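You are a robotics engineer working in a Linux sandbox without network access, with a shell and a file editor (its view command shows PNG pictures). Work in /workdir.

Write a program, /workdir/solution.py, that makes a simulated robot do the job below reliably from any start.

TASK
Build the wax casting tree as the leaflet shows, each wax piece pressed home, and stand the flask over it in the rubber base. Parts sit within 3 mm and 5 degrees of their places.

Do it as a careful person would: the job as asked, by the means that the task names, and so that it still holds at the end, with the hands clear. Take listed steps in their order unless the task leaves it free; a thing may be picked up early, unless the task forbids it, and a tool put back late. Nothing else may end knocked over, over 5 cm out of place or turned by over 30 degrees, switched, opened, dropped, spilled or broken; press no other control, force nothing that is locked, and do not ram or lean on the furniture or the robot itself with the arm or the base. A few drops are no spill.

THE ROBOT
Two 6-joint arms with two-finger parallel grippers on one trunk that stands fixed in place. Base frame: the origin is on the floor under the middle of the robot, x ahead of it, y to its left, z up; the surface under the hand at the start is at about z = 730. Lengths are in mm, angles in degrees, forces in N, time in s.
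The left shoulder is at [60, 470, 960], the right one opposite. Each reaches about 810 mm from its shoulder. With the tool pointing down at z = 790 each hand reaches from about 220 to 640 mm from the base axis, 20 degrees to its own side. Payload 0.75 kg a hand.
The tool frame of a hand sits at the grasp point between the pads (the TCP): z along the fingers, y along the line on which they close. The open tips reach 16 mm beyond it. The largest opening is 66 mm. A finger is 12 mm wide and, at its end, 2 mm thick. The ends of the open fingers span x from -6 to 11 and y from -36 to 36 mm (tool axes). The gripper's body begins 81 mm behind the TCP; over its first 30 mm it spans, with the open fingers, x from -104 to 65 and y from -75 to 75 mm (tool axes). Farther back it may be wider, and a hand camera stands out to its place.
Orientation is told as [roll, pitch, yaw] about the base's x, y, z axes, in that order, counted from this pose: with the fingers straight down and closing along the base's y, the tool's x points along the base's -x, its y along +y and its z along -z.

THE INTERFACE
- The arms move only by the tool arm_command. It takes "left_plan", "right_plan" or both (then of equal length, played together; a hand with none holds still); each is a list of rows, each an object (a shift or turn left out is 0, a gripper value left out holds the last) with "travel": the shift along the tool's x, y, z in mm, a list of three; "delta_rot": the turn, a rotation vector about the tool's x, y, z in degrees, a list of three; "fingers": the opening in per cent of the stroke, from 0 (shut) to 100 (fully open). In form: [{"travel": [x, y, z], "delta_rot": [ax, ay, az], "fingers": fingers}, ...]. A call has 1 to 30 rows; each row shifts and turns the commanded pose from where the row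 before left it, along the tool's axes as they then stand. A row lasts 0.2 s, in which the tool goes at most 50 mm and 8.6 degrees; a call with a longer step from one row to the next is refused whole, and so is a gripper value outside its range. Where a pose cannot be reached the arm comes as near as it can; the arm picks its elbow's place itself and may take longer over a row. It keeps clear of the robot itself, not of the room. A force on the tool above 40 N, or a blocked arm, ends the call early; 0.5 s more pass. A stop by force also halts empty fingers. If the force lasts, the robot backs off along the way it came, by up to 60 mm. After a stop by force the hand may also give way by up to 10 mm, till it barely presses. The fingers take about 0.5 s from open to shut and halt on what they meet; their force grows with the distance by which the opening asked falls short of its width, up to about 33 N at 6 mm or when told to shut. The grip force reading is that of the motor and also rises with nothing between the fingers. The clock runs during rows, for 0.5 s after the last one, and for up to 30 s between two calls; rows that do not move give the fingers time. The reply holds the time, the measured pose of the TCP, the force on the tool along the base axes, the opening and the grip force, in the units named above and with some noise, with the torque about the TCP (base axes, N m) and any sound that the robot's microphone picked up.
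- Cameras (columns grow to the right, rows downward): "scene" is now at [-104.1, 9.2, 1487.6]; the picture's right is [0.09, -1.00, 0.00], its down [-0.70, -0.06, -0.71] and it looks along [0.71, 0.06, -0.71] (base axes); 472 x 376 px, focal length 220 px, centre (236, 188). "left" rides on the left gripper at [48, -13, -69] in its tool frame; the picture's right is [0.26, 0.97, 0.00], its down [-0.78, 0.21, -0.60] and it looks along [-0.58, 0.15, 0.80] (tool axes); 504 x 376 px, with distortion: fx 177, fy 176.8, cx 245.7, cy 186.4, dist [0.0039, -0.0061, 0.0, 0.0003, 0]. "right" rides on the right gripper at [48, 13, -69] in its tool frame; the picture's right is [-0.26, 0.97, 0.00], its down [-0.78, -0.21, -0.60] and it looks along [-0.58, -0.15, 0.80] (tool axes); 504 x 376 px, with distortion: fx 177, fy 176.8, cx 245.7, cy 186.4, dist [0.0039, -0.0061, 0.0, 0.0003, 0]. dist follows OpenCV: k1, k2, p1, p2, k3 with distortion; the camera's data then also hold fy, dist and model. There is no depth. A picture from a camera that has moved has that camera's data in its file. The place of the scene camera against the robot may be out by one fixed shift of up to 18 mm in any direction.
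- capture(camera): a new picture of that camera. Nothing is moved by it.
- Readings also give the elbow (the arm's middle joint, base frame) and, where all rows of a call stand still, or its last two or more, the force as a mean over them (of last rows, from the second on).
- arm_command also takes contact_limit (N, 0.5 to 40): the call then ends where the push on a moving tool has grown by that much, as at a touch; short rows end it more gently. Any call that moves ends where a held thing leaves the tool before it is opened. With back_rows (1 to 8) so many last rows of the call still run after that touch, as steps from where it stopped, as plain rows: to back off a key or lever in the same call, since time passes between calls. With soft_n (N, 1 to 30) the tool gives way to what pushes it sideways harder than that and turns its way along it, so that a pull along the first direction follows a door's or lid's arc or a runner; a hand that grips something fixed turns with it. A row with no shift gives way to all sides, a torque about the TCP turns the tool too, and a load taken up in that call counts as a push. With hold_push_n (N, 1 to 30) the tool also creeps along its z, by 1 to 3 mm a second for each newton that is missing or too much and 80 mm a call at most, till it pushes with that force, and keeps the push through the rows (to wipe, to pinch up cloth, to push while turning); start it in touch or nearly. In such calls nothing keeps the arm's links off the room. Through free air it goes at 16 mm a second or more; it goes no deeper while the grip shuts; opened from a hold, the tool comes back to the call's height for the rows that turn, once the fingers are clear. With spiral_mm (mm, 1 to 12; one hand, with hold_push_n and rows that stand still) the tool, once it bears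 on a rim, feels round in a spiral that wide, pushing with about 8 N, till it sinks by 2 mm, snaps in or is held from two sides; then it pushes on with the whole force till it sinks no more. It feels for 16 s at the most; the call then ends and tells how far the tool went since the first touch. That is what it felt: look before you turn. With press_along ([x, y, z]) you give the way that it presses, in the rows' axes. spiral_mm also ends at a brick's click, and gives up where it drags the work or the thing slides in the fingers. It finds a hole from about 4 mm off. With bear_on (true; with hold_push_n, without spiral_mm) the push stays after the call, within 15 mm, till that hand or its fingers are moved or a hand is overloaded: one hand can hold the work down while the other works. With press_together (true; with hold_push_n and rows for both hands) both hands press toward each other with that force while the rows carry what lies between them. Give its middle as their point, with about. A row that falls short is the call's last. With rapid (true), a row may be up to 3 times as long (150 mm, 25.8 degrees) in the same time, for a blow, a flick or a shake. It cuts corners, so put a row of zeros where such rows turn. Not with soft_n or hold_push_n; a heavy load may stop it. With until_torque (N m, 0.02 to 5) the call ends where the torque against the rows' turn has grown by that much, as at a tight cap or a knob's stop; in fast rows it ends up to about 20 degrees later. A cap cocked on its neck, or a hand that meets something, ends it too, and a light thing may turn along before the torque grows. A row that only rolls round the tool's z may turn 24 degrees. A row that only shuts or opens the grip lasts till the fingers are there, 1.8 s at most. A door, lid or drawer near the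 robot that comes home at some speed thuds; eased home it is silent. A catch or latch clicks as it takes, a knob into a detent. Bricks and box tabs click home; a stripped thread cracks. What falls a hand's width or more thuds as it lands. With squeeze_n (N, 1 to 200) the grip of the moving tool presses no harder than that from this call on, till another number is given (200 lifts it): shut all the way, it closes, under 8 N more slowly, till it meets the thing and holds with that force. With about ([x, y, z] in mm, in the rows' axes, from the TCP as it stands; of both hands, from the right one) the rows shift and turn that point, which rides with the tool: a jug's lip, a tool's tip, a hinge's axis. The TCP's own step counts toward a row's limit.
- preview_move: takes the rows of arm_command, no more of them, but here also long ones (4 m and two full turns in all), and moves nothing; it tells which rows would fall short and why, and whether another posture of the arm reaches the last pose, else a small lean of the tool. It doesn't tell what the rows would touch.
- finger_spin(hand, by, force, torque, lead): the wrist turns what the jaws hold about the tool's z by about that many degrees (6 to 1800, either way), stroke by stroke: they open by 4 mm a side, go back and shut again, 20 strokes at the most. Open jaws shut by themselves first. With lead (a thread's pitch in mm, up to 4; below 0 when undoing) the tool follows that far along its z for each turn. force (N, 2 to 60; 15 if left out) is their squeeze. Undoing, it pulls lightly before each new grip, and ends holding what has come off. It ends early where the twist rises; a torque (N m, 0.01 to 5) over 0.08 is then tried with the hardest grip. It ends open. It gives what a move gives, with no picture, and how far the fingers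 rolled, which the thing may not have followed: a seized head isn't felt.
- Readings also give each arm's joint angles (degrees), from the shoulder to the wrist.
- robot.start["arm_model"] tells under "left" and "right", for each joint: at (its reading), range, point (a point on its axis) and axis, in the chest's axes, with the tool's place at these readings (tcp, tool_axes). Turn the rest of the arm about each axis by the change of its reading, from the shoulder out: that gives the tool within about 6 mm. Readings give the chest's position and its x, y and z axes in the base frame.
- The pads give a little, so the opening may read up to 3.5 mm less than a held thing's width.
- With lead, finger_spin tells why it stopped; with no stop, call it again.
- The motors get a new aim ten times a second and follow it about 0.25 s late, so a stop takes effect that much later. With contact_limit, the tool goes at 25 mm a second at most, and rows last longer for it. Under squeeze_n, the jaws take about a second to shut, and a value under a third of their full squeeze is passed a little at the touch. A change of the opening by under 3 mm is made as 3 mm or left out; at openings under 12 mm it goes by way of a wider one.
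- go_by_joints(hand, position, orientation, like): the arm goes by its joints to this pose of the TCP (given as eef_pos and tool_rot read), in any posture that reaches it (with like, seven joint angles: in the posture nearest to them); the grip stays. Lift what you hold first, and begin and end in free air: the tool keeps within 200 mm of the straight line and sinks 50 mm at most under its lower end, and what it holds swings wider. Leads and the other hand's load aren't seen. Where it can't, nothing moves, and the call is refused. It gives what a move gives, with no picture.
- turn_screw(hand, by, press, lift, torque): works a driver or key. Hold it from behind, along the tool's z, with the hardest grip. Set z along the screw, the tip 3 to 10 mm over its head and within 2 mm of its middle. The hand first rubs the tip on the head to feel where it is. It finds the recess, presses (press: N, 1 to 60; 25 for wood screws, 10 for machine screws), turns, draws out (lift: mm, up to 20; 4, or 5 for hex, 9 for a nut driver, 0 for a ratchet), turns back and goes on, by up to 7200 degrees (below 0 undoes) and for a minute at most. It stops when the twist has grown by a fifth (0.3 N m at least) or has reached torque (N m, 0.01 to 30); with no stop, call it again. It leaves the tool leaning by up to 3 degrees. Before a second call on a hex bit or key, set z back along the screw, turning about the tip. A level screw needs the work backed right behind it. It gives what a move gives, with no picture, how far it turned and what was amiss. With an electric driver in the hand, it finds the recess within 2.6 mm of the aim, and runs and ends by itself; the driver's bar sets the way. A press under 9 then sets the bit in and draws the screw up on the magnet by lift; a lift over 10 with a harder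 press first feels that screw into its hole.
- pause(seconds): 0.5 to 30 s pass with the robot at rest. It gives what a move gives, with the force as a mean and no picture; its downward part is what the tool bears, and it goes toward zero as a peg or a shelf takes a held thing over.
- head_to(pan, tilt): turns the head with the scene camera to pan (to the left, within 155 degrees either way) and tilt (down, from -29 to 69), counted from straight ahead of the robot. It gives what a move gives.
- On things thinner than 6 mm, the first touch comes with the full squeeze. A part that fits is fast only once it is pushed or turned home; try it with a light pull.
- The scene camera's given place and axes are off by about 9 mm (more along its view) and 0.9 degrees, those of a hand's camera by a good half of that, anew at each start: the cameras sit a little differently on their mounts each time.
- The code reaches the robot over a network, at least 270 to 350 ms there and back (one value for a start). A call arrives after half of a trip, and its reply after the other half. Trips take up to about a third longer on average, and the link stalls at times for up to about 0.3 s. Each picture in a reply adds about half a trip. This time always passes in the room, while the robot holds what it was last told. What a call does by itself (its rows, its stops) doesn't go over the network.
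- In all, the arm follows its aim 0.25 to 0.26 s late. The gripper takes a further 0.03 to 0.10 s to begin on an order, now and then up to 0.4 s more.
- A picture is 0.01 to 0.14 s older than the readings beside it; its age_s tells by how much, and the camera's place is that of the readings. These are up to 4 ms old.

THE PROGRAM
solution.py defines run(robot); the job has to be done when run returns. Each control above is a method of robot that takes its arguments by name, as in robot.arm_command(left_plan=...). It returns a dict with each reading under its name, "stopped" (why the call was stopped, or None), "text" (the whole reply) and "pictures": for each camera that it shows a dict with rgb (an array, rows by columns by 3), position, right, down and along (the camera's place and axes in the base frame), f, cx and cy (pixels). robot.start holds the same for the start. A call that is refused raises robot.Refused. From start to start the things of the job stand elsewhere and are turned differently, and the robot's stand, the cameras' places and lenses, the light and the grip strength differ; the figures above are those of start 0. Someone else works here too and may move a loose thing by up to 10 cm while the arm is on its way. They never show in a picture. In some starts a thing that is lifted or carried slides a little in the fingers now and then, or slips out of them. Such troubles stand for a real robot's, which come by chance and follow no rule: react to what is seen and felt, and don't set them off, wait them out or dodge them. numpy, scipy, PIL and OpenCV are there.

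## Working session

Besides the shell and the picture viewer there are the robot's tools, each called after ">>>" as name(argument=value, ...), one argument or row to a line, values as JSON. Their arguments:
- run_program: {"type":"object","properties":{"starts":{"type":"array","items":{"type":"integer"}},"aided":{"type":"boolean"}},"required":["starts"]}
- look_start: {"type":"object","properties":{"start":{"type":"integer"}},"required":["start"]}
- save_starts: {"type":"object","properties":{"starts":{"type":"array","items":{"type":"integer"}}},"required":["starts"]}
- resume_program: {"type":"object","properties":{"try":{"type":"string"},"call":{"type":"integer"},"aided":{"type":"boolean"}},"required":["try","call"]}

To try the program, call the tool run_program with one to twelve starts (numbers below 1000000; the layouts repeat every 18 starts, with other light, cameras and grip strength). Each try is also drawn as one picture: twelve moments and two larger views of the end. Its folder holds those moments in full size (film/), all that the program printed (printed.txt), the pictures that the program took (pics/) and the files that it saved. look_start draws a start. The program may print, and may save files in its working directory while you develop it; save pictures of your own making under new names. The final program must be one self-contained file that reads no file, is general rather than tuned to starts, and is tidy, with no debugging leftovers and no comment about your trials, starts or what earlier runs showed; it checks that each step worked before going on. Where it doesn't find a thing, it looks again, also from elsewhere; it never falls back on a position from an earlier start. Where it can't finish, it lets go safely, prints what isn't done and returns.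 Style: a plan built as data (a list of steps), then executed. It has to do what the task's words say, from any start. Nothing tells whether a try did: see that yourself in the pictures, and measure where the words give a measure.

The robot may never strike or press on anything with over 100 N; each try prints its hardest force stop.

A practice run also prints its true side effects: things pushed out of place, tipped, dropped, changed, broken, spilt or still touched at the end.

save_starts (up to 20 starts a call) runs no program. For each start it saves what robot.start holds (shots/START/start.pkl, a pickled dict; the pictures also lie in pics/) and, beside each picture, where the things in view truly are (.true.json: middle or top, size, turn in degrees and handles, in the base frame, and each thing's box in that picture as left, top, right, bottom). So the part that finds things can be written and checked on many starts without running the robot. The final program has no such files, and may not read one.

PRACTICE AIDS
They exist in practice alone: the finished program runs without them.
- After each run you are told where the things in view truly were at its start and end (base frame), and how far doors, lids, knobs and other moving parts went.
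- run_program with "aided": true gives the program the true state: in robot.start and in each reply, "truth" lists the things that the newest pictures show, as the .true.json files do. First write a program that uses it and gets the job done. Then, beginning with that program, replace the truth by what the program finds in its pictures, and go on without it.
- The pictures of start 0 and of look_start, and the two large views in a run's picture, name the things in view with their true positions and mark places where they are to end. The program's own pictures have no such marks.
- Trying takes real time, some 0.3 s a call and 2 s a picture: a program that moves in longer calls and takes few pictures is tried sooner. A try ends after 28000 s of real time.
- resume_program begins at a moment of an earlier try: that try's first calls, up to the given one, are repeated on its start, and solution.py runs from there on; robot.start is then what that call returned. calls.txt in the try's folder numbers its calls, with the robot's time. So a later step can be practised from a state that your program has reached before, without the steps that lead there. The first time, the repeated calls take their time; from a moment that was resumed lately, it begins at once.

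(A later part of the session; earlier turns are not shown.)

```bash
cd /workdir && cat src/g_motion.py src/i_grasp.py
```

```text
# -------------------------------------------------------------------------------------- motion

PARKED = np.array([0, 0, 105, 0, 62, 0.0])
HOVER = 25.0


class Room:
    """The free space of an arm, at one opening and with its load, above a floor and among all that stands still."""

    def __init__(self, world, arm, gap, spare=(), alone=False, floor=0):
        bodies = [body for body in world.things + world.fixtures if body not in spare and body is not arm.held]
        solids, other = [(body.shape, body.world(), 0) for body in bodies], world.other(arm)
        descent, parts = (other.move.seat.rise, other.parts + [other.held]) if other.held else (0, other.parts)
        for drop in () if alone else np.linspace(0, descent, int(descent / 35 + 1.9)):
            solids += [(body.shape, shift(z=-drop) @ body.world(), 6) for body in parts]
        self.solids = [(shape, inverse(T), margin) for shape, T, margin in solids]
        self.bounds = np.array([[*carry(T, shape.middle), shape.radius + margin] for shape, T, margin in solids])
        self.arm, self.gap, self.floor, self.rng = arm, gap, floor, world.rng
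        carried = arm.held and arm.held not in spare
        self.load = carry(arm.held.T, arm.held.shape.probes) if carried else np.zeros((0, 3))

    def at(self, q, within=15):
        """The arm's clearance in a posture."""
        if np.isnan(q).any():
            return -np.inf
        points, radii = self.arm.balls(q, self.gap, self.load)
        within = min(within, (points[:, 2] - radii).min() - self.floor)
        near = (cdist(self.bounds[:, :3], points) - radii).min(1) < self.bounds[:, 3] + within
        return min((shape.clearance(carry(T, points), radii + margin, within)
                    for shape, T, margin in itertools.compress(self.solids, near)), default=within)

    def route(self, start, goal, patience):
        """The corners of a free joint path, or None. Two trees grow from its ends: upwards, then by chance."""
        ends = [(q, self.at(q) - 0.5) for q in (start, goal)]

        def free(a, b):
            need = 14 if attempt < 24 else 8
            return all(self.at(q) > min(need, *(room + need / 12 * np.abs(q - end).max() for end, room in ends))
                       for q in self.rng.permutation(np.linspace(a, b, int(np.abs(b - a).max() / 1.2) + 2)))

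        trees = [[start]], [[goal]]
        for attempt in range(patience if ends[1][1] > -1 else 0):
            mine, theirs = trees[attempt % 2], trees[1 - attempt % 2]
            if attempt:
                path = mine[-1] if attempt < 24 else mine[self.rng.integers(len(mine))]
                step = np.array([0, -3.0, 0, 0, 0, 0]) + self.rng.normal(size=6) * (attempt >= 24) * [3, 3, 4, 5, 5, 5]
                q = path[-1] + step * (1 if attempt < 24 else self.rng.uniform(0.4, 3))
                if not (within_limits(q) and free(path[-1], q)):
                    continue
                mine.append(path + [q])
            rest = theirs[-1] if attempt < 24 else min(theirs, key=lambda way: way[-1][1] + self.rng.normal(0, 8))
            if free(mine[-1][-1], rest[-1]):
                corners = (mine[-1] + rest[::-1])[::-1 if attempt % 2 else 1]
                for i in range(len(corners) - 2, 0, -1):
                    if free(corners[i - 1], corners[i + 1]):
                        del corners[i]
                return corners
        return None


def check_hold(arm):
    if arm.held and arm.gap < arm.move.grip.width * 0.5 - 0.5:
        raise Lost(arm.held)


def is_parked(arm):
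    return np.abs(arm.q - PARKED).max() < 5


def travel(world, arm, goal, gap=None, speed=35, priority=True, floor=0):
    """Takes an arm to a posture round all obstacles; an empty hand goes to the given opening.

    An arm with priority has the other one parked if that is in its way.
    """
    other = world.other(arm)
    priority = priority and not other.held and not is_parked(other)
    for _ in range(3):
        corners = Room(world, arm, max(arm.gap, gap or 0), floor=floor).route(arm.q, goal, 16 if priority else 300)
        if corners:
            done = arm.follow([q for a, b in zip(corners, corners[1:]) for q in arm.glide(a, b, speed)], gap)
            check_hold(arm)
            if done:
                return
        elif priority:
            priority = False
            with contextlib.suppress(Trouble):
                park(world, other)
        else:
            break
    raise Trouble(f"the {arm.name} arm finds no free way")


def park(world, arm, priority=False):
    if not is_parked(arm):
        travel(world, arm, PARKED, speed=45, priority=priority)


def clear_hands(world):
    for arm in world.arms:
        park(world, arm, priority=True)


def vantages(world, arm, points, eyes, floor):
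    """Postures, turned by chance, that put the camera at the eyes with the points in view beside the hand."""
    rng, count, (x, y, _) = world.rng, len(eyes), (points.mean(0) - eyes).T
    angles = np.c_[np.arctan2(y, x) / DEG + rng.uniform(-55, 55, count), -rng.uniform(-5, 70, count), rng.normal(0, 10, count)]
    poses = np.tile(np.eye(4), (count, 1, 1))
    poses[:, :3, :3] = Rotation.from_euler("ZYX", angles, degrees=True).as_matrix() @ TOOL_DOWN
    poses[:, :3, 3] = eyes - poses[:, :3, :3] @ arm.camera.T[:3, 3]
    postures = arm.angles_for(poses)
    rays = unit(points - eyes[:, None]) @ poses[:, :3, :3]
    seen = rays @ arm.camera.T[:3, :3]
    good = (np.abs(seen[..., :2]) < seen[..., 2:] * [1.1, 0.85]).all((1, 2)) & ~np.isnan(postures[:, 0])
    good = np.flatnonzero(good & (np.minimum(poses[:, 2, 3], eyes[:, 2]) > floor))
    hand = arm.covers + [arm.housing]
    for margin in (0.12 * EX, -0.12 * EX, 0.12 * EY, -0.12 * EY):
        sights = unit(rays[good] + margin).reshape(-1, 3)
        hits = first_hits(hand, [part.T for part in hand], arm.camera.T[:3, 3], sights)[1]
        good = good[(hits == ROOM).reshape(len(good), len(points)).all(1)]
    return postures[good], eyes[good]


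def watch(world, arm, points, distances, cost, floor=0, ignored=()):
    """Takes an arm to the best place from which its camera has a clear view; tells if there is one.

    The cost is a function of the camera's positions, and floor is the least height of the hand.
    """
    rng, count = world.rng, 3000
    away = Rotation.from_euler("ZY", rng.uniform((-180, -75), (180, -5), (count, 2)), degrees=True).apply(EX)
    eyes = points.mean(0) + away * rng.uniform(*distances, (count, 1))
    scene = [body for body in world.scene() if body not in arm.parts and body not in ignored]
    poses = [body.world() for body in scene]
    for point in points:
        eyes = eyes[first_hits(scene, poses, point, unit(eyes - point))[0] > np.linalg.norm(eyes - point, axis=1)]
    if not len(eyes):
        return False
    eyes = eyes[np.argsort(cost(eyes))[(rng.random(15000) ** 2 * len(eyes)).astype(int)]]
    postures, eyes = vantages(world, arm, points, eyes, max(floor, world.board.position[2]) + 25)
    postures = postures[np.argsort(cost(eyes) + 0.001 * np.abs(postures - arm.q).max(1))]
    room = Room(world, arm, arm.gap, floor=floor)
    free = (postures[i] for i in np.unique((np.linspace(0, 1, 700, endpoint=False) ** 2 * len(postures)).astype(int))
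            if len(postures) and room.at(postures[i]) > 12)
    for posture in itertools.islice(free, 3):
        try:
            travel(world, arm, posture, floor=floor)
            return True
        except Trouble:
            continue
    return False


# ------------------------------------------------------------------------------------ planning

class Grip:
    """A way to hold a thing. Its frame lies between the pads, with y along the closing line and z up.

    aligns: how truly the pads line the thing up, in degrees about the frame's axes.
    askew: how far the thing turns in its rack to suit the pads. low: the tips rest on the board.
    """

    def __init__(self, frame, tilt, width, opening, cost, aligns, askew=0, bite=5, low=False):
        self.frame, self.width, self.opening, self.cost = frame, width, opening, cost
        self.aligns, self.askew, self.low = np.array(aligns), askew, low
        self.hold = frame @ lean(0, tilt) @ shift(-3, 0, bite - 16)
        self.take = spin(askew) @ self.hold


def face_grips(height, width, lag=0):
    """Grips on the faces of a flat piece; lag is the angle to the pads within which friction holds it."""
    return [Grip(spin(side + lag * np.sign(askew)) @ shift(z=height), tilt, width, 22 + abs(askew) / 4,
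                 abs(tilt - 42) / 5 + abs(askew) / 4 + 10 * lag * bool(askew),
                 (1, 50, 50 if lag and not askew else 1), askew)
            for side, tilt, askew in box((-90, 90), range(22, 63, 5), (0, -9, 9, -17, 17, -25, 25))]


def edge_grips(height, width, lying):
    """Grips on the edges of a flat piece; lying is the height of these edges when it lies on the board."""
    grips = [Grip(spin(side) @ shift(z=height), tilt, width, width + 14, 8 + abs(tilt - 42) / 5, (50, 50, 50))
             for side, tilt in box((0, 180), range(22, 73, 5))]
    return grips + [Grip(spin(side) @ shift(lying - 6.3, 0, height), tilt, width, width + 12, 60 + abs(tilt - 66) / 5,
                         (50, 50, 50), low=True) for side, tilt in box((0, 180), range(50, 87, 4))]


def trunk_grips(height, width):
    return [Grip(spin(side) @ shift(z=height), tilt, width, 30, abs(tilt - 35) / 5, (1, 50, 50))
            for side, tilt in box(range(0, 360, 15), range(5, 70, 10))]


def wall_grips(radius, top, width):
    return [Grip(spin(angle) @ shift(radius, 0, top - 9 + tilt / 12) @ spin(side), tilt, width, 28,
                 abs(tilt - 20) / 5, (4, 50, 50), bite=9)
            for angle, side, tilt in box(range(0, 360, 15), (-90, 90), (0, 10, 20, 30, 40, 48, 55))]


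GRIPS = {"ring": face_grips(31, 6.7) + edge_grips(25, 21.6, 3.3),
         "leaf": face_grips(30, 3.8, lag=3) + edge_grips(26.5, 16.2, 2.5),
         "fan": face_grips(32, 3.8, lag=3) + edge_grips(35.5, 20.8, 2.3),
         "red": trunk_grips(39, 12.2), "green": trunk_grips(47, 11),
         "flask": wall_grips(FLASK_RADIUS - 1, FLASK_HEIGHT, 2.8)}


class Seat:
    """A place for a thing: its pose there, the turns that look alike, and how it goes in.

    depth: how far it sinks in. rise: the height it is brought in at. play: how far off it may seem once it is in.
    """

    def __init__(self, parent, T, turns, depth=PEG, rise=PEG + HOVER, play=2.5, snaps=True):
        self.parent, self.T, self.turns, self.play = parent, T, turns, play
        self.depth, self.rise, self.snaps, self.filled = depth, rise, snaps, False

    def world(self):
        return self.parent.world() @ self.T


class Move:
    """An arm takes a thing by a grip to a seat, where it stands at one of the seat's turns."""

    def __init__(self, arm, body, grip, seat, turn_):
        self.arm, self.body, self.grip, self.seat, self.turn = arm, body, grip, seat, turn_
        self.bias = np.zeros(3)

    def goal(self, rise):
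        """The tool's pose with the held thing upright, so far above its seat."""
        return self.seat.world() @ shift(z=rise) @ spin(self.turn) @ inverse(self.body.T)

    def miss(self):
        """How far the foot of the thing is beside and above its seat."""
        x, y, z = carry(inverse(self.seat.world()), self.body.position)
        return np.hypot(x, y), z


def strain(q):
    """How awkward postures are: stretched out, with a straight wrist or near a joint's stop."""
    over = [(q[..., 1] - 52) / 4, (30 - q[..., 4]) / 6, (np.abs(q[..., 3]) - 110) / 15, (np.abs(q[..., 5]) - 130) / 15,
            (q[..., 4] - 105) / 6, (52 - q[..., 2]) / 7]
    return np.nan_to_num((np.maximum(over, 0) ** 2).sum(0), nan=np.inf)


def reach_cost(arm, poses, rises):
    """The strain of tool poses and of the places straight above them."""
    costs = [strain(arm.angles_for(shift(z=rise) @ poses.reshape(-1, 4, 4))) for rise in rises]
    return np.max(costs, axis=0).reshape(poses.shape[:-2])


def raised(T, rise):
    """A tool pose drawn back upwards in the plane between the fingers."""
    return shift(*rise * unit(EZ - T[2, 1] * T[:3, 1])) @ T


def headroom(world, arm, body, gap, T):
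    """The least clearance of the hand on its way down to a tool pose."""
    room = Room(world, arm, gap, spare=[body], alone=True)
    return min(room.at(q, 8) for q in arm.angles_for(np.array([raised(T, rise) for rise in (0, 12, HOVER)])))


def pick_headroom(world, arm, body, grip):
    """The least clearance of the open hand on its way to a grip; that to the thing itself counts double."""
    T = body.world() @ grip.take
    room = headroom(world, arm, body, grip.opening, raised(T, 5 * grip.low))
    for q in arm.angles_for(np.array([raised(T, rise) for rise in (0, 8, 16)])) if room > 0 else ():
        points, radii = arm.balls(q, grip.opening, np.zeros((0, 3)))
        room = min(room, 2 * body.shape.clearance(carry(inverse(body.world()), points), radii, 8))
    return room


def crowding(clearance):
    return np.inf if clearance < 2 else 40 / clearance - 5


def by_cost(option):
    return option[0]


def cheapest(costs, extra):
    """The index with the least sum of a known cost and an extra one that is dear to work out."""
    best = np.inf, None
    for tried, i in enumerate(np.argsort(costs, axis=None)):
        index = np.unravel_index(i, costs.shape)
        if costs[index] >= best[0] or best[1] and tried > 300:
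            break
        best = min(best, (costs[index] + extra(*index), index), key=by_cost)
    return best


def is_upright(body):
    return angle_between(body.world()[:3, 2], EZ) < 30


def plan_move(world, arm, body, seat):
    """The best way for an arm to take a thing to a seat, with its cost."""
    upright = is_upright(body)
    grips = [grip for grip in GRIPS[body.name] if not (grip.low if upright else grip.askew)]
    takes = body.world() @ np.array([grip.take for grip in grips])
    places = seat.world() @ np.array([spin(angle) for angle in seat.turns]) @ np.array([[grip.hold] for grip in grips])
    lift = seat.rise if body is world.flask else HOVER
    costs = reach_cost(arm, takes, (0, lift)) / 2 + [grip.cost for grip in grips] + (takes[:, 2, 1] / 0.2) ** 2
    costs = costs[:, None] + reach_cost(arm, places, (0, seat.rise))
    picking = functools.cache(lambda i: crowding(pick_headroom(world, arm, body, grips[i])))
    cost, index = cheapest(costs, lambda i, j: picking(i) if picking(i) == np.inf else
                           picking(i) + crowding(headroom(world, arm, body, grips[i].width + 9, places[i, j])))
    return cost, index and Move(arm, body, grips[index[0]], seat, seat.turns[index[1]])


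def stands(world, body):
    """The free holes on the board where a wax part can be stood for a new grip."""
    others = [thing for thing in world.things if thing not in (body, world.board)]
    middles = carry(inverse(world.board.world()), [thing.middle for thing in others])[:, :2]
    apart = 3 + body.shape.half[1] + np.array([thing.shape.half[1] for thing in others])
    if body.name in RACKS:
        yaws = (0, -20, 20) if is_upright(body) else (0, -20, 20, -45, 45, 90)
        holes, turns = itertools.chain(*RACKS.values()), (0, 180)
    else:
        holes, yaws, turns = [] if body is world.flask else PUCKS, (0,), (0, 90, 180, 270)
    return [Seat(world.board, shift(x, y, RACK_TOP - PEG) @ spin(yaw), turns, snaps=False)
            for x, y in holes if (cdist([(x, y)], middles) > apart).all() for yaw in yaws]


def plan_relay(world, arms, body, seat):
    """The best move of a wax part to a stand from which one of the arms can take it on to its seat."""
    best, home = (np.inf, None), body.T
    for stand in stands(world, body):
        body.T = stand.T
        onward = min(plan_move(world, arm, body, seat)[0] for arm in arms)
        body.T = home
        for arm in world.arms if onward < best[0] else ():
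            cost, move = plan_move(world, arm, body, stand)
            best = min(best, (cost + onward, move), key=by_cost)
    return best


def plan_stow(world, arm):
    """The best move of the held piece to a stand, or None."""
    moves = [Move(arm, arm.held, arm.move.grip, stand, yaw) for stand in stands(world, arm.held) for yaw in stand.turns]
    goals = np.reshape([move.goal(0) for move in moves], (-1, 4, 4))
    room = lambda i: crowding(headroom(world, arm, arm.held, arm.gap + 10, goals[i]))
    index = moves and cheapest(reach_cost(arm, goals, (0, PEG + HOVER)), room)[1]
    return moves[index[0]] if index else None


def plan_step(world, name, seats):
    """The next move towards filling one of the seats with a thing of the given kind."""
    bodies = [body for body in world.stock[name] if not body.placed]
    seats, arms = [seat for seat in seats if not seat.filled], world.arms
    if name in RACKS:
        arms, side = [world.builder], np.sign(world.builder.kinematics.shoulder[1])
        bodies.sort(key=lambda body: -side * body.position[1])
        seats.sort(key=lambda seat: side * seat.T[1, 3])
    for body in bodies:
        cost, move = min((plan_move(world, arm, body, seats[0]) for arm in arms), key=by_cost)
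        if cost > 25:
            detour, relay = plan_relay(world, arms, body, seats[0])
            move = relay if detour + 15 < cost else move
        if move:
            return move
    raise Lost(bodies[0], "cannot be taken to its place")


def plan_turn(world, handle, angle):
    """The arm, the grip and the arc that take a part of the tree as far as they can through an angle."""
    grips, centre = [grip for grip in GRIPS[handle.name] if not (grip.askew or grip.low)], world.base.world()
    for share in (1, 0.85, 0.7, 0.55):
        arc = [centre @ spin(part) @ inverse(centre) for part in np.linspace(0, share * angle, 16)]
        poses = np.array([[T @ handle.world() @ grip.hold for T in arc[::5]] for grip in grips])
        costs = np.array([reach_cost(arm, poses, (0, HOVER)).max(1) for arm in world.arms])
        room = lambda i, j: min(headroom(world, world.arms[i], handle, grips[j].opening, T) for T in poses[j])
        index = cheapest(costs + [grip.cost for grip in grips], lambda i, j: crowding(room(i, j)))[1]
        if index:
            return world.arms[index[0]], grips[index[1]], arc
    raise Trouble("no way to turn the tree")


def plan_stance(world):
    """Which arm sets the flat pieces, and how far the base is turned to bring their cups within its reach."""
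    red = shift(z=BOSS_TOP - PEG)
    green = red @ shift(z=RED_TOP - PEG)
    seats = np.array([red @ shift(x, y, RED_CUP_TOP - PEG) for x, y in RED_CUPS]
                     + [green @ shift(x, y, GREEN_CUP_TOP - PEG) for x, y in GREEN_CUPS])
    holds = np.array([grip.hold for grip in GRIPS["ring"] if grip.cost < 5 and not grip.askew])
    takes = {name: np.array([grip.take for grip in GRIPS[name] if grip.cost < 15]) for name in RACKS}
    pieces = [piece.world() @ takes[name] for name in RACKS for piece in world.stock[name]]
    options = []
    for arm in world.arms:
        relays = sum(reach_cost(arm, poses, [0]).min() > 15 for poses in pieces)
        for angle in (0, -20, 20, -28, 28, -36, 36):
            worst = reach_cost(arm, world.board.world() @ spin(angle) @ seats[:, None] @ holds, [0]).min(1).max()
            options.append((worst + 3 * relays + (4 + abs(angle) / 20) * bool(angle), arm, angle))
    return min(options, key=by_cost)[1:]
```

```bash
cd /workdir && cat src/d_vision.py src/h_search.py
```

```text
# -------------------------------------------------------------------------------------- vision

def first_hits(bodies, poses, eye, rays):
    """Distance, material and normal of the first surface along each ray."""
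    distance, material, normal = np.full(len(rays), 1e9), np.full(len(rays), ROOM), np.zeros_like(rays)
    for body, T in zip(bodies, poses):
        offset, radius = carry(T, body.shape.middle) - eye, body.shape.radius
        near = np.flatnonzero(offset @ offset - (rays @ offset) ** 2 < radius ** 2)
        if len(near):
            far, stuff, facing = body.shape.cast(carry(inverse(T), eye), rays[near] @ T[:3, :3])
            closer = far < distance[near]
            i = near[closer]
            distance[i], material[i], normal[i] = far[closer], stuff[closer], facing[closer] @ T[:3, :3].T
    return distance, material, normal


class Outline:
    """The visible edge points of one body, in its own frame, with the change of look across each."""

    def __init__(self, body, points, normals, contrast):
        self.body, self.points, self.normals, self.contrast = body, points, normals, contrast


class View:
    """A picture, taken by a camera whose pose is a frame of the belief."""

    def __init__(self, picture, camera):
        self.camera, self.rgb = camera, picture["rgb"]
        self.focal = np.array([picture["f"], picture.get("fy", picture["f"])])
        self.centre = np.array([picture["cx"], picture["cy"]])
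        self.distortion = np.array(picture.get("dist", np.zeros(5)), float)
        self.size = np.array(self.rgb.shape[1::-1])
        self.colour = cv2.GaussianBlur(self.rgb.astype(np.float32), (0, 0), 0.6)
        r, g, b = np.log(self.colour + 8).transpose(2, 0, 1)
        self.looks = {0: np.dstack([r - g, g - b, (r + g) * 0.175])}
        self.noise = max(1.5, np.median(np.linalg.norm(self.colour[:, 2:] - self.colour[:, :-2], axis=2)) / 2)

    def pixels(self, points):
        """Projects points given in the camera's frame."""
        x, y = np.moveaxis(points[..., :2] / np.maximum(points[..., 2:], 1e-3), -1, 0)
        k1, k2, p1, p2, k3 = self.distortion
        r = np.minimum(x * x + y * y, 4)
        g = 1 + r * (k1 + r * (k2 + r * k3))
        bent = [x * g + 2 * p1 * x * y + p2 * (r + 2 * x * x), y * g + 2 * p2 * x * y + p1 * (r + 2 * y * y)]
        return np.stack(bent, -1) * self.focal + self.centre

    def project(self, points):
        return self.pixels(carry(inverse(self.camera.world()), points))

    def rays(self, pixels):
        plain = (np.reshape(pixels, (-1, 1, 2)) - self.centre) / self.focal
        plain = cv2.undistortPoints(plain, np.eye(3), self.distortion)[:, 0]
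        return unit(np.c_[plain, np.ones(len(plain))]) @ self.camera.world()[:3, :3].T

    def inside(self, pixels, margin=4):
        return ((pixels >= margin) & (pixels < self.size - margin)).all(-1)

    def look(self, blur):
        if blur not in self.looks:
            self.looks[blur] = cv2.GaussianBlur(self.looks[0], (0, 0), blur)
        return self.looks[blur]

    @staticmethod
    def at(image, pixels):
        """The image's values at an array of pixels of any shape."""
        count, depth = pixels.size // 2, image.shape[2:]
        rows = np.zeros((count // 500 + 1, 500, 2), np.float32)
        rows.reshape(-1, 2)[:count] = pixels.reshape(-1, 2)
        values = cv2.remap(image, rows, None, cv2.INTER_LINEAR, borderMode=cv2.BORDER_REPLICATE)
        return values.reshape(-1, *depth)[:count].reshape(*pixels.shape[:-1], *depth)

    def outlines(self, wanted, scene, x=None):
        camera = self.camera.world(x)
        eye, poses, found = camera[:3, 3], [body.world(x) for body in scene], []
        for body in wanted:
            T = body.world(x)
            step = 1.5 if body.shape.radius < 50 else 3.5
            points, normals, inner = body.shape.outline(carry(inverse(T), eye), step / self.focal[0])
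            seen = carry(inverse(camera) @ T, points)
            keep = (seen[:, 2] > 15) & self.inside(self.pixels(seen))
            found.append((points[keep], normals[keep], inner[keep], T))
        sight = np.vstack([carry(T, points) - eye for points, _, _, T in found])
        side = np.vstack([normals @ T[:3, :3].T for _, normals, _, T in found]) / self.focal[0]
        inner = np.concatenate([item[2] for item in found])
        far, rays = np.linalg.norm(sight, axis=1), unit(sight)
        hits = first_hits(scene, poses, eye, unit(np.vstack([rays, rays - side, rays + 1.5 * side])))
        distance, material, normal = (a.reshape(3, len(rays), *a.shape[1:]) for a in hits)
        crease = np.isin(inner, (WOOD, BOARD, RUBBER)) & ((normal[1] * normal[2]).sum(1) < 0.5)
        visible = (distance[0] > far - 0.3) & (material[1] == inner) & ((material[2] != inner) | crease)
        visible &= (distance[2] > far * 0.95 - 3) & (material[2] != ROBOT) & ~np.isin(inner, (ROBOT, SHADE))
        visible &= (inner != HOLE) | ((normal[1] * rays).sum(1) < -0.45)
        contrast = LOOKS[inner] - LOOKS[material[2]]
        contrast[np.linalg.norm(contrast, axis=1) < 0.22] = 0
        cuts = np.cumsum([len(item[0]) for item in found])[:-1]
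        return [Outline(body, points[ok], normals[ok], change[ok]) for body, (points, normals, _, _), ok, change
                in zip(wanted, found, np.split(visible, cuts), np.split(contrast, cuts)) if ok.sum() >= 8]

    def linearize(self, outline, T):
        """Pixels, outward directions and pixel shifts per twist of an outline at pose T in the camera."""
        seen = carry(T, outline.points)
        pixels = self.pixels(seen)
        slopes = np.stack([self.pixels(seen + 0.01 * axis) - pixels for axis in T[:3, :3].T], -1) / 0.01
        along = np.cross(outline.normals, unit(seen) @ T[:3, :3])
        across = unit(np.einsum("nij,nj->ni", slopes, along))[:, ::-1] * [1, -1]
        across *= np.sign(np.einsum("ni,nij,nj->n", across, slopes, outline.normals))[:, None]
        return pixels, across, np.concatenate([slopes, np.cross(outline.points[:, None], slopes)], -1)

    def agreement(self, pixels, across, contrast, blur):
        """How well the picture changes across edge points as their materials lead one to expect."""
        image, step = self.look(blur), across * max(1.3, 1.2 * blur)
        change = self.at(image, pixels - step) - self.at(image, pixels + step)
        return (change * contrast).sum(-1) / np.maximum((contrast ** 2).sum(-1), 0.05) ** 0.75

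    def edges(self, pixels, across, contrast, reach):
        """The distance from each point to the nearest fitting edge, and that edge's worth."""
        steps = np.arange(-np.ceil(reach) - 1, np.ceil(reach) + 1.1, 0.5)
        line, along = pixels[:, None] + across[:, None] * steps[:, None], across[:, None, ::-1] * [0.7, -0.7]
        profile = sum(self.at(self.colour, line + k * along) for k in (-1, 0, 1)) / 3
        slope = np.linalg.norm(profile[:, 2:] - profile[:, :-2], axis=2)
        before, peak, after = slope[:, :-2], slope[:, 1:-1], slope[:, 2:]
        fitting = np.clip(self.agreement(line[:, 2:-2], across[:, None], contrast[:, None], 0) / 0.2, 0, 1)
        fitting[~contrast.any(1)] = 0.5
        worth = fitting * np.clip(peak / self.noise / 3 - 0.2, 0, 1) * (peak >= before) * (peak > after)
        rank = worth * np.sqrt(peak) * np.exp(-0.5 * (steps[2:-2] / reach) ** 2)
        best = np.arange(len(pixels)), rank.argmax(1)
        bend = np.minimum(before - 2 * peak + after, -1e-6)[best]
        return steps[2:-2][best[1]] + np.clip(0.25 * (before - after)[best] / bend, -0.5, 0.5), worth[best]

    def scan(self, frame, bodies, scene, poses):
        """How well the picture shows the bodies, for each of several poses of the frame they stand on."""
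        outlines = self.outlines(bodies, scene)
        if not outlines:
            return np.zeros(len(poses))
        local = [inverse(frame.world()) @ outline.body.world() for outline in outlines]
        points = np.vstack([carry(T, outline.points) for outline, T in zip(outlines, local)])
        normals = np.vstack([outline.normals @ T[:3, :3].T for outline, T in zip(outlines, local)])
        contrast, scores = np.vstack([outline.contrast for outline in outlines]), []
        points, normals, contrast = points[::2], normals[::2], contrast[::2]
        for batch in np.array_split(poses, len(poses) // 1000 + 1):
            pixels, beside = (self.project(p @ batch[:, :3, :3].transpose(0, 2, 1) + batch[:, None, :3, 3])
                              for p in (points, points + normals))
            fitting = self.agreement(pixels, unit(beside - pixels), contrast, 1)
            scores.append((np.clip(fitting * 2.5, -0.3, 1) * self.inside(pixels, 0)).mean(1))
        return np.concatenate(scores)

    def search(self, outlines, gains, rng):
        """A coarse search among the likely states for the one that puts the outlines on edges."""
        rows = []
        for outline, gain in zip(outlines, gains):
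            pixels, across, shifts = self.linearize(outline, inverse(self.camera.world()) @ outline.body.world())
            usable = np.flatnonzero(outline.contrast.any(1))
            pick = usable[::1 + len(usable) // int(4 * np.sqrt(len(usable)) + 1)]
            rows.append((pixels[pick], across[pick], outline.contrast[pick], shifts[pick] @ gain))
        pixels, across, contrast, shifts = map(np.concatenate, zip(*rows))
        if len(pixels) < 8:
            return np.zeros(shifts.shape[2])
        flat = shifts.reshape(-1, shifts.shape[2])
        power, axes = np.linalg.eigh(flat.T @ flat / len(pixels))
        size, axes = np.sqrt(power[power > 0.1]), axes[:, power > 0.1]
        if size.max(initial=0) < 1:
            return np.zeros(shifts.shape[2])
        shifts = (flat @ axes).T.astype(np.float32)
        states = rng.standard_normal((1500, len(size))) * 1.3
        for blur in [b for b in (6, 4, 4, 3, 2, 2) if b < size.max()] + [1, 1, 0, 0]:
            states[0] = 0
            moved = pixels + (states @ shifts).reshape(len(states), -1, 2)
            score = (np.clip(self.agreement(moved, across, contrast, blur) * 2.5, -0.3, 1) * self.inside(moved, 0))
            best = states[np.argsort((states ** 2).sum(1) - score.mean(1) * 150)[:25]]
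            jitter = rng.standard_normal((500, len(size))) * np.minimum(0.6, max(blur, 0.7) * 0.6 / size)
            states = np.vstack([best[:1], best, best[rng.integers(25, size=500)] + jitter * rng.random((500, 1))])
        return axes @ best[0]

    def fit(self, wanted, scene, rng, needed=()):
        """Updates the belief from this picture; nothing changes unless the needed bodies are found."""
        belief = self.camera.belief
        count = len(belief.P)
        for body in wanted:
            body.support = body.samples = 0
        outlines = self.outlines(wanted, scene)
        if not outlines:
            return not needed
        root, own = belief.root(), self.camera.jacobian()
        gains = {body: adjoint(inverse(body.world())) @ (body.jacobian() - own) @ root for body in wanted}
        state = self.search(outlines, [gains[o.body] for o in outlines], rng)
        slack = {body: np.zeros(7) for body in wanted}
        for round_, reach in enumerate((3.5, 3, 2.5, 2, 1.5, 1.5, 1.5)):
            x = root @ state
            if round_ in (0, 3):
                outlines = self.outlines(wanted, scene, x)
            camera, terms = inverse(self.camera.world(x)), []
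            H, g = np.eye(count), -state
            for outline in outlines:
                body = outline.body
                term = self.evidence(outline, camera @ body.world(x), slack[body], reach)
                if round_ < 3 or body.support > 0.25:
                    terms.append((body, *term))
            for body, A, b, floor in terms:
                ease = A[:6] @ np.linalg.inv(A + np.linalg.inv(floor))
                H += gains[body].T @ (A[:6, :6] - ease @ A[:, :6]) @ gains[body]
                g = g + gains[body].T @ (b[:6] - ease @ b)
            step = np.linalg.solve(H, g)
            state = state + step
            for body, A, b, floor in terms:
                slack[body] = np.linalg.solve(A + np.linalg.inv(floor), b - A[:, :6] @ gains[body] @ step)
        if any(body.support < body.least for body in needed):
            return False
        belief.correct(root @ state, root @ np.linalg.solve(H, root.T))
        return True

    def evidence(self, outline, T, slack, reach):
        """Normal equations for a body's twist and for a swelling of its outline, with their noise floor.

        The slimmer an outline is, the less it tells of movements along the line of sight.
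        """
        body = outline.body
        pixels, across, shifts = self.linearize(outline, T)
        J = np.c_[np.einsum("ni,nij->nj", across, shifts), outline.contrast.any(1)]
        expected = J @ slack
        error, worth = self.edges(pixels + across * expected[:, None], across, outline.contrast, reach)
        weight = worth / (1 + (error / (0.6 * reach)) ** 2) ** 2
        usable, found = outline.contrast.any(1), worth * (np.abs(error) < 1)
        foot = found[usable & (outline.points[:, 2] < PEG + 5)]
        body.samples, body.support = usable.sum(), found[usable].sum() / max(usable.sum(), 1)
        body.footing = foot.mean() if len(foot) >= 10 and body.name in RACKS else 1
        weight *= min(1, np.sqrt(100 / len(weight))) / 0.6 ** 2
        centre = outline.points.mean(0)
        sight = carry(T, centre) @ T[:3, :3]
        depth = adjoint(shift(*centre)) @ block_diag(sight[:, None], skew(unit(sight)))
        floor = np.diag(np.r_[spread(np.linalg.norm(sight) * 6e-4, 0.15 if body.shape.radius < 50 else 0.03), 0.2] ** 2)
        floor[:6, :6] += depth @ depth.T / (np.linalg.eigvalsh(np.cov(pixels.T))[0] + 4) ** 2
        return J.T @ (J * weight[:, None]), J.T @ (weight * (error + expected)), floor


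# -------------------------------------------------------------------------------------- search

BOARD_HEIGHT = 739.0
WORK_AREA = np.array([[-235, -390], [170, 325]])


class Snapshot:
    """A picture tied to the board, with all that was known to be in it; used to find a lost thing."""

    def __init__(self, world, view, lost):
        self.view, self.camera = view, inverse(world.board.world()) @ view.camera.world()
        self.eye = self.camera[:3, 3]
        self.scene = [body for body in world.scene() if body is not lost and body.name != "link"]
        self.poses = [inverse(world.board.world()) @ body.world() for body in self.scene]
        bare = box(range(-170, 140, 15), range(-320, 330, 15), [0])
        pixels = self.pixels(bare)
        bare = pixels[view.inside(pixels) & (self.hits(bare)[1] == BOARD)]
        self.tint = np.median(view.at(view.look(0), bare), axis=0) if len(bare) else np.zeros(3)

    def pixels(self, points):
        return self.view.pixels(carry(inverse(self.camera), points))

    def hits(self, points):
        return first_hits(self.scene, self.poses, self.eye, unit(points - self.eye))

    def stain(self, points, material):
        """How surely the picture has the colour of a wax at each point, from 0 to 1."""
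        pixels, colour = self.pixels(points), LOOKS[material, :2]
        change = (self.view.at(self.view.look(0), pixels) - self.tint)[:, :2]
        return np.clip((change @ colour / (colour @ colour) - 0.3) / 0.3, 0, 1) * self.view.inside(pixels, 1)

    def spot_wax(self, shape, rejected):
        """Where the largest unexplained patch of a wax part's colour lies."""
        xs, ys = [np.arange(low, high, 2.5) for low, high in WORK_AREA.T]
        points = box(xs, ys, [0.4 * shape.radius])
        stain = self.stain(points, shape.material[0])
        marked = np.flatnonzero(stain)
        stain[marked] *= np.isin(self.hits(points[marked])[1], (TABLE, BOARD, WOOD, RUBBER, STEEL))
        for body, T in zip(self.scene, self.poses):
            if body.shape.material[0] == shape.material[0]:
                aside = np.cross(unit(points[marked] - self.eye), carry(T, body.shape.middle) - self.eye)
                stain[marked] *= np.linalg.norm(aside, axis=1) > body.shape.radius
        for place in rejected:
            stain *= np.linalg.norm(points - place, axis=1) > 30
        density = cv2.GaussianBlur(stain.reshape(len(xs), len(ys)), (0, 0), shape.radius / 6).ravel()
        return points[density.argmax()] if density.max() > 0.04 else None

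    def spot_flask(self, area, rejected):
        """The pose within an area at which the flask's holes and its dark mouth best match the picture."""
        holes = np.array([hole for hole in FLASK_HOLES if abs(wrap(hole[0])) < 40], float)
        places = box(*[np.arange(low, high, 3.0) for low, high in area.T], [0])
        places[(places[:, 0] < -200) | (places[:, 1] < -350), 2] = -9
        for place in rejected:
            places = places[np.linalg.norm((places - place)[:, :2], axis=1) > 15]
        facing = np.arctan2(*(self.eye - places).T[1::-1]) / DEG
        light, scores, yaws = self.view.look(0)[..., 2].copy(), [], np.arange(-15, 15, 5)
        rings = np.array([np.c_[circle(radius, 12)[1:], np.full(12, FLASK_HEIGHT)] for radius in (52, 34)])
        around, mouth = self.view.at(light, self.pixels(places[:, None] + rings[:, None]))
        darkness = np.clip(around - mouth, -0.05, 0.12).mean(1)
        for yaw in yaws:
            angles = (facing[:, None] + yaw + holes[:, 0] + np.reshape([0, -15, 15], (3, 1, 1))) * DEG
            wall = np.stack([np.cos(angles), np.sin(angles), 0 * angles], -1) * FLASK_RADIUS + holes[:, 1:] * EZ
            pixels = self.pixels(places[:, None] + wall)
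            hole, left, right = self.view.at(light, pixels)
            depth = np.minimum(left, right) - hole - np.abs(left - right) / 2
            scores.append((np.clip(depth, -0.03, 0.08) * self.view.inside(pixels).all(0)).mean(1) + 0.3 * darkness)
        i, j = np.unravel_index(np.argmax(scores), np.shape(scores))
        return shift(*places[j]) @ spin(facing[j] + yaws[i]) if scores[i][j] > 0.025 else None

    def spot(self, body, rejected):
        """Roughly where the middle of a lost thing is, on the board; None if it is not to be seen."""
        if body.name != "flask":
            return self.spot_wax(body.shape, rejected)
        T = self.spot_flask(WORK_AREA, rejected)
        return None if T is None else carry(T, body.shape.middle)


def match_silhouettes(snapshots, shape, middle, rng):
    """The pose near a place at which a wax part best covers its colour in all the snapshots."""
    cell, cells = shape.radius / 13, 48
    filling = shape.filling(0.75 * cell)
    centroid, screens = filling.mean(0), []
    for shot in snapshots:
        along = unit(middle - shot.eye)
        across = unit(np.cross(along, EZ))
        axes, far = np.array([across, np.cross(along, across), along]), np.linalg.norm(middle - shot.eye)
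        points = middle + box(*[(np.arange(cells) + 0.5 - cells / 2) * cell] * 2, [0]) @ axes
        distance, material, _ = shot.hits(points)
        free = (distance > far - 15) & (material != shape.material[0]) & shot.view.inside(shot.pixels(points))
        screens.append((axes, far, ((shot.stain(points, shape.material[0]) - 0.4) * free).astype(np.float32)))

    def cover(turns, shifts):
        total = 0
        for axes, far, worth in screens:
            seen = ((axes @ turns.as_matrix()) @ (filling - centroid).T + (shifts @ axes.T)[..., None]).astype(np.float32)
            i, j = np.clip(seen[:, :2] * (far / cell) / (far + seen[:, 2:]) + cells / 2, 0, cells - 1).astype(int).swapaxes(0, 1)
            covered = np.zeros((len(shifts), cells * cells), np.float32)
            np.put_along_axis(covered, i * cells + j, 1, axis=1)
            total = total + covered @ worth
        return total

    grid = box(*[(np.arange(cells) + 0.5 - cells / 2) * cell] * 2)
    centres = [np.maximum(worth, 1e-6) @ grid[:, :2] / np.maximum(worth, 1e-6).sum() for _, _, worth in screens]
    offset = np.linalg.lstsq(np.vstack([axes[:2] for axes, _, _ in screens]), np.concatenate(centres), rcond=0.1)[0]
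    tilts = np.r_[np.zeros(200), rng.uniform(0, 60, 1000), np.arccos(rng.uniform(-1, 0.5, 1800)) / DEG]
    turns = Rotation.from_euler("ZYZ", np.c_[rng.uniform(0, 360, 3000), tilts, rng.uniform(0, 360, 3000)], degrees=True)
    shifts = np.tile(offset, (len(tilts), 1))
    scores = cover(turns, shifts)
    best = np.concatenate([group[np.argsort(-scores[group])[:12]] for group in np.split(np.arange(3000), [200, 1200])])
    for keep, size in zip((36, 24, 12, 8, 4, 3, 2, 1), (1, 0.8, 0.6, 0.5, 0.4, 0.3, 0.2, 0.2)):
        pick = np.repeat(best, 700 // len(best)).reshape(len(best), -1)
        jitter = rng.standard_normal((*pick.shape, 6)) * spread(1.3 * cell, 8) * size
        jitter[:, 0] = 0
        jitter = jitter.reshape(-1, 6)
        turns, shifts = Rotation.from_rotvec(jitter[:, 3:]) * turns[pick.ravel()], shifts[pick.ravel()] + jitter[:, :3]
        scores = cover(turns, shifts)
        best = scores.reshape(pick.shape).argmax(1) + np.arange(len(pick)) * pick.shape[1]
        best = best[np.argsort(-scores[best])[:keep]]
    return pose(turns[best[0]].as_matrix(), middle + shifts[best[0]]) @ shift(*-centroid)


def overview(world):
    """A picture of the scene camera with both arms out of its way."""
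    clear_hands(world)
    return View(world.ask("capture", camera="scene")["pictures"]["scene"], world.head)


def behold(world, arm, place, radius, distance, direction):
    """Fits a picture of a place on the board, taken as nearly as may be from a given direction."""
    points = carry(world.board.world(), place + radius * np.array([EX, -EX, EY, -EY]) + 0.5 * radius * EZ)
    wanted = points.mean(0) + distance * unit(direction)
    cost = lambda eyes: np.linalg.norm(eyes - wanted, axis=1) / distance
    if not watch(world, arm, points, (0.7 * distance, 1.6 * distance), cost, safe_height(world)):
        return None
    view = arm.view()
    world.fit(view, arm)
    return view


def nearest_free_arm(world, place):
    point = carry(world.board.world(), place)
    return min((arm for arm in world.arms if not arm.held), key=lambda arm: np.linalg.norm(arm.kinematics.shoulder - point))


def safe_height(world):
    """How low a searching hand may go: above all things whose place is unknown."""
    return world.board.position[2] + (GREEN_TOP + 2 if world.flask in world.things else FLASK_HEIGHT)


def inspect(world, body, place):
    """Looks closely at a place and enters the lost thing if it is there."""
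    arm, radius, shots = nearest_free_arm(world, place), body.shape.radius, []
    toward = arm.kinematics.shoulder - carry(world.board.world(), place)
    for side in (0,) if body is world.flask else (-50, 50):
        direction = carry(spin(side), unit(toward * [1, 1, 0])) + EZ
        view = behold(world, arm, place, min(radius, 40), 70 + 2 * radius, direction)
        if view:
            shots.append(Snapshot(world, view, body))
    if not shots:
        return False
    if body is world.flask:
        T, sigma = shots[-1].spot_flask(place[:2] + [[-25], [25]], []), spread((3, 3, 2), (0.7, 0.7, 4))
    else:
        T, sigma = match_silhouettes(shots, body.shape, place, world.rng), spread(2, 4)
    if T is None:
        return False
    body.reset(world.board, T, np.zeros(6))
    for _ in range(2):
        body.loosen(sigma, shift(*body.shape.middle))
        shots[-1].view.fit([body], world.scene(arm) + [body], world.rng, [body])
    if body.support < body.least + 0.04 or carry(body.T, body.shape.corners)[:, 2].min() < -14:
        return False
    world.things.append(body)
    body.misses = 0
    return True


def lookouts(world, body):
    """Snapshots in which to seek a lost thing: from the head, then from the hands over each quarter."""
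    view = overview(world)
    world.fit(view)
    yield Snapshot(world, view, body)
    quarters = box((-110, 50), (-260, -80, 80, 240), [50])
    for place in quarters[np.argsort(cdist(quarters, [body.T[:3, 3]])[:, 0])]:
        arm = nearest_free_arm(world, place)
        view = behold(world, arm, place, 30, 230, carry(spin(world.rng.uniform(120, 240)), [1, 0, 2]))
        if view:
            yield Snapshot(world, view, body)


def find(world, body):
    """Seeks a loose thing from scratch."""
    clear_hands(world)
    world.things = [thing for thing in world.things if thing is not body]
    for _ in range(2):
        rejected = []
        for shot in lookouts(world, body):
            place = shot.spot(body, rejected)
            if place is not None:
                if inspect(world, body, place):
                    return
                rejected.append(place)
    raise Trouble(f"the {body.name} is nowhere to be seen")


def find_board(world):
    """Finds the board with the base and the racked pieces, then checks it with both hand cameras."""
    kit = [world.board, world.base] + [piece for name in RACKS for piece in world.stock[name]]
    furniture = [world.body(name, world.board, np.eye(4)) for name in ("table", "leaflet")]
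    poses = np.array([shift(x, y, BOARD_HEIGHT) @ spin(yaw)
                      for x, y, yaw in box(range(340, 680, 7), range(-300, 240, 7), (-8, -4, 0, 4, 8))])
    for pan, tilt in ((0, 52), (-12, 46), (12, 58)):
        world.ask("head_to", pan=pan, tilt=tilt)
        picture = world.ask("capture", camera="scene")["pictures"]["scene"]
        world.head = Frame(world.belief, None, picture_pose(picture), spread((10, 10, 16), 0.8))
        view = overview(world)
        world.board.T = poses[len(poses) // 2]
        best = poses[view.scan(world.board, kit, kit + furniture, poses).argmax()]
        world.board.reset(None, best, spread((25, 25, 4), (0.1, 0.1, 2)))
        if view.fit(kit, kit + furniture, world.rng, [world.board]):
            break
    else:
        raise Trouble("the board is nowhere to be seen")
    world.things, world.fixtures = kit, world.fixtures + furniture
    for arm, place, direction in ((world.left, (-20, 150, 50), (-1, 0.3, 1.8)), (world.left, (-20, 80, 50), (0, 1, 1.5)),
                                  (world.right, (-30, -60, 50), (-1, -0.6, 1.8))):
        behold(world, arm, np.array(place), 30, 260, np.array(direction))
```

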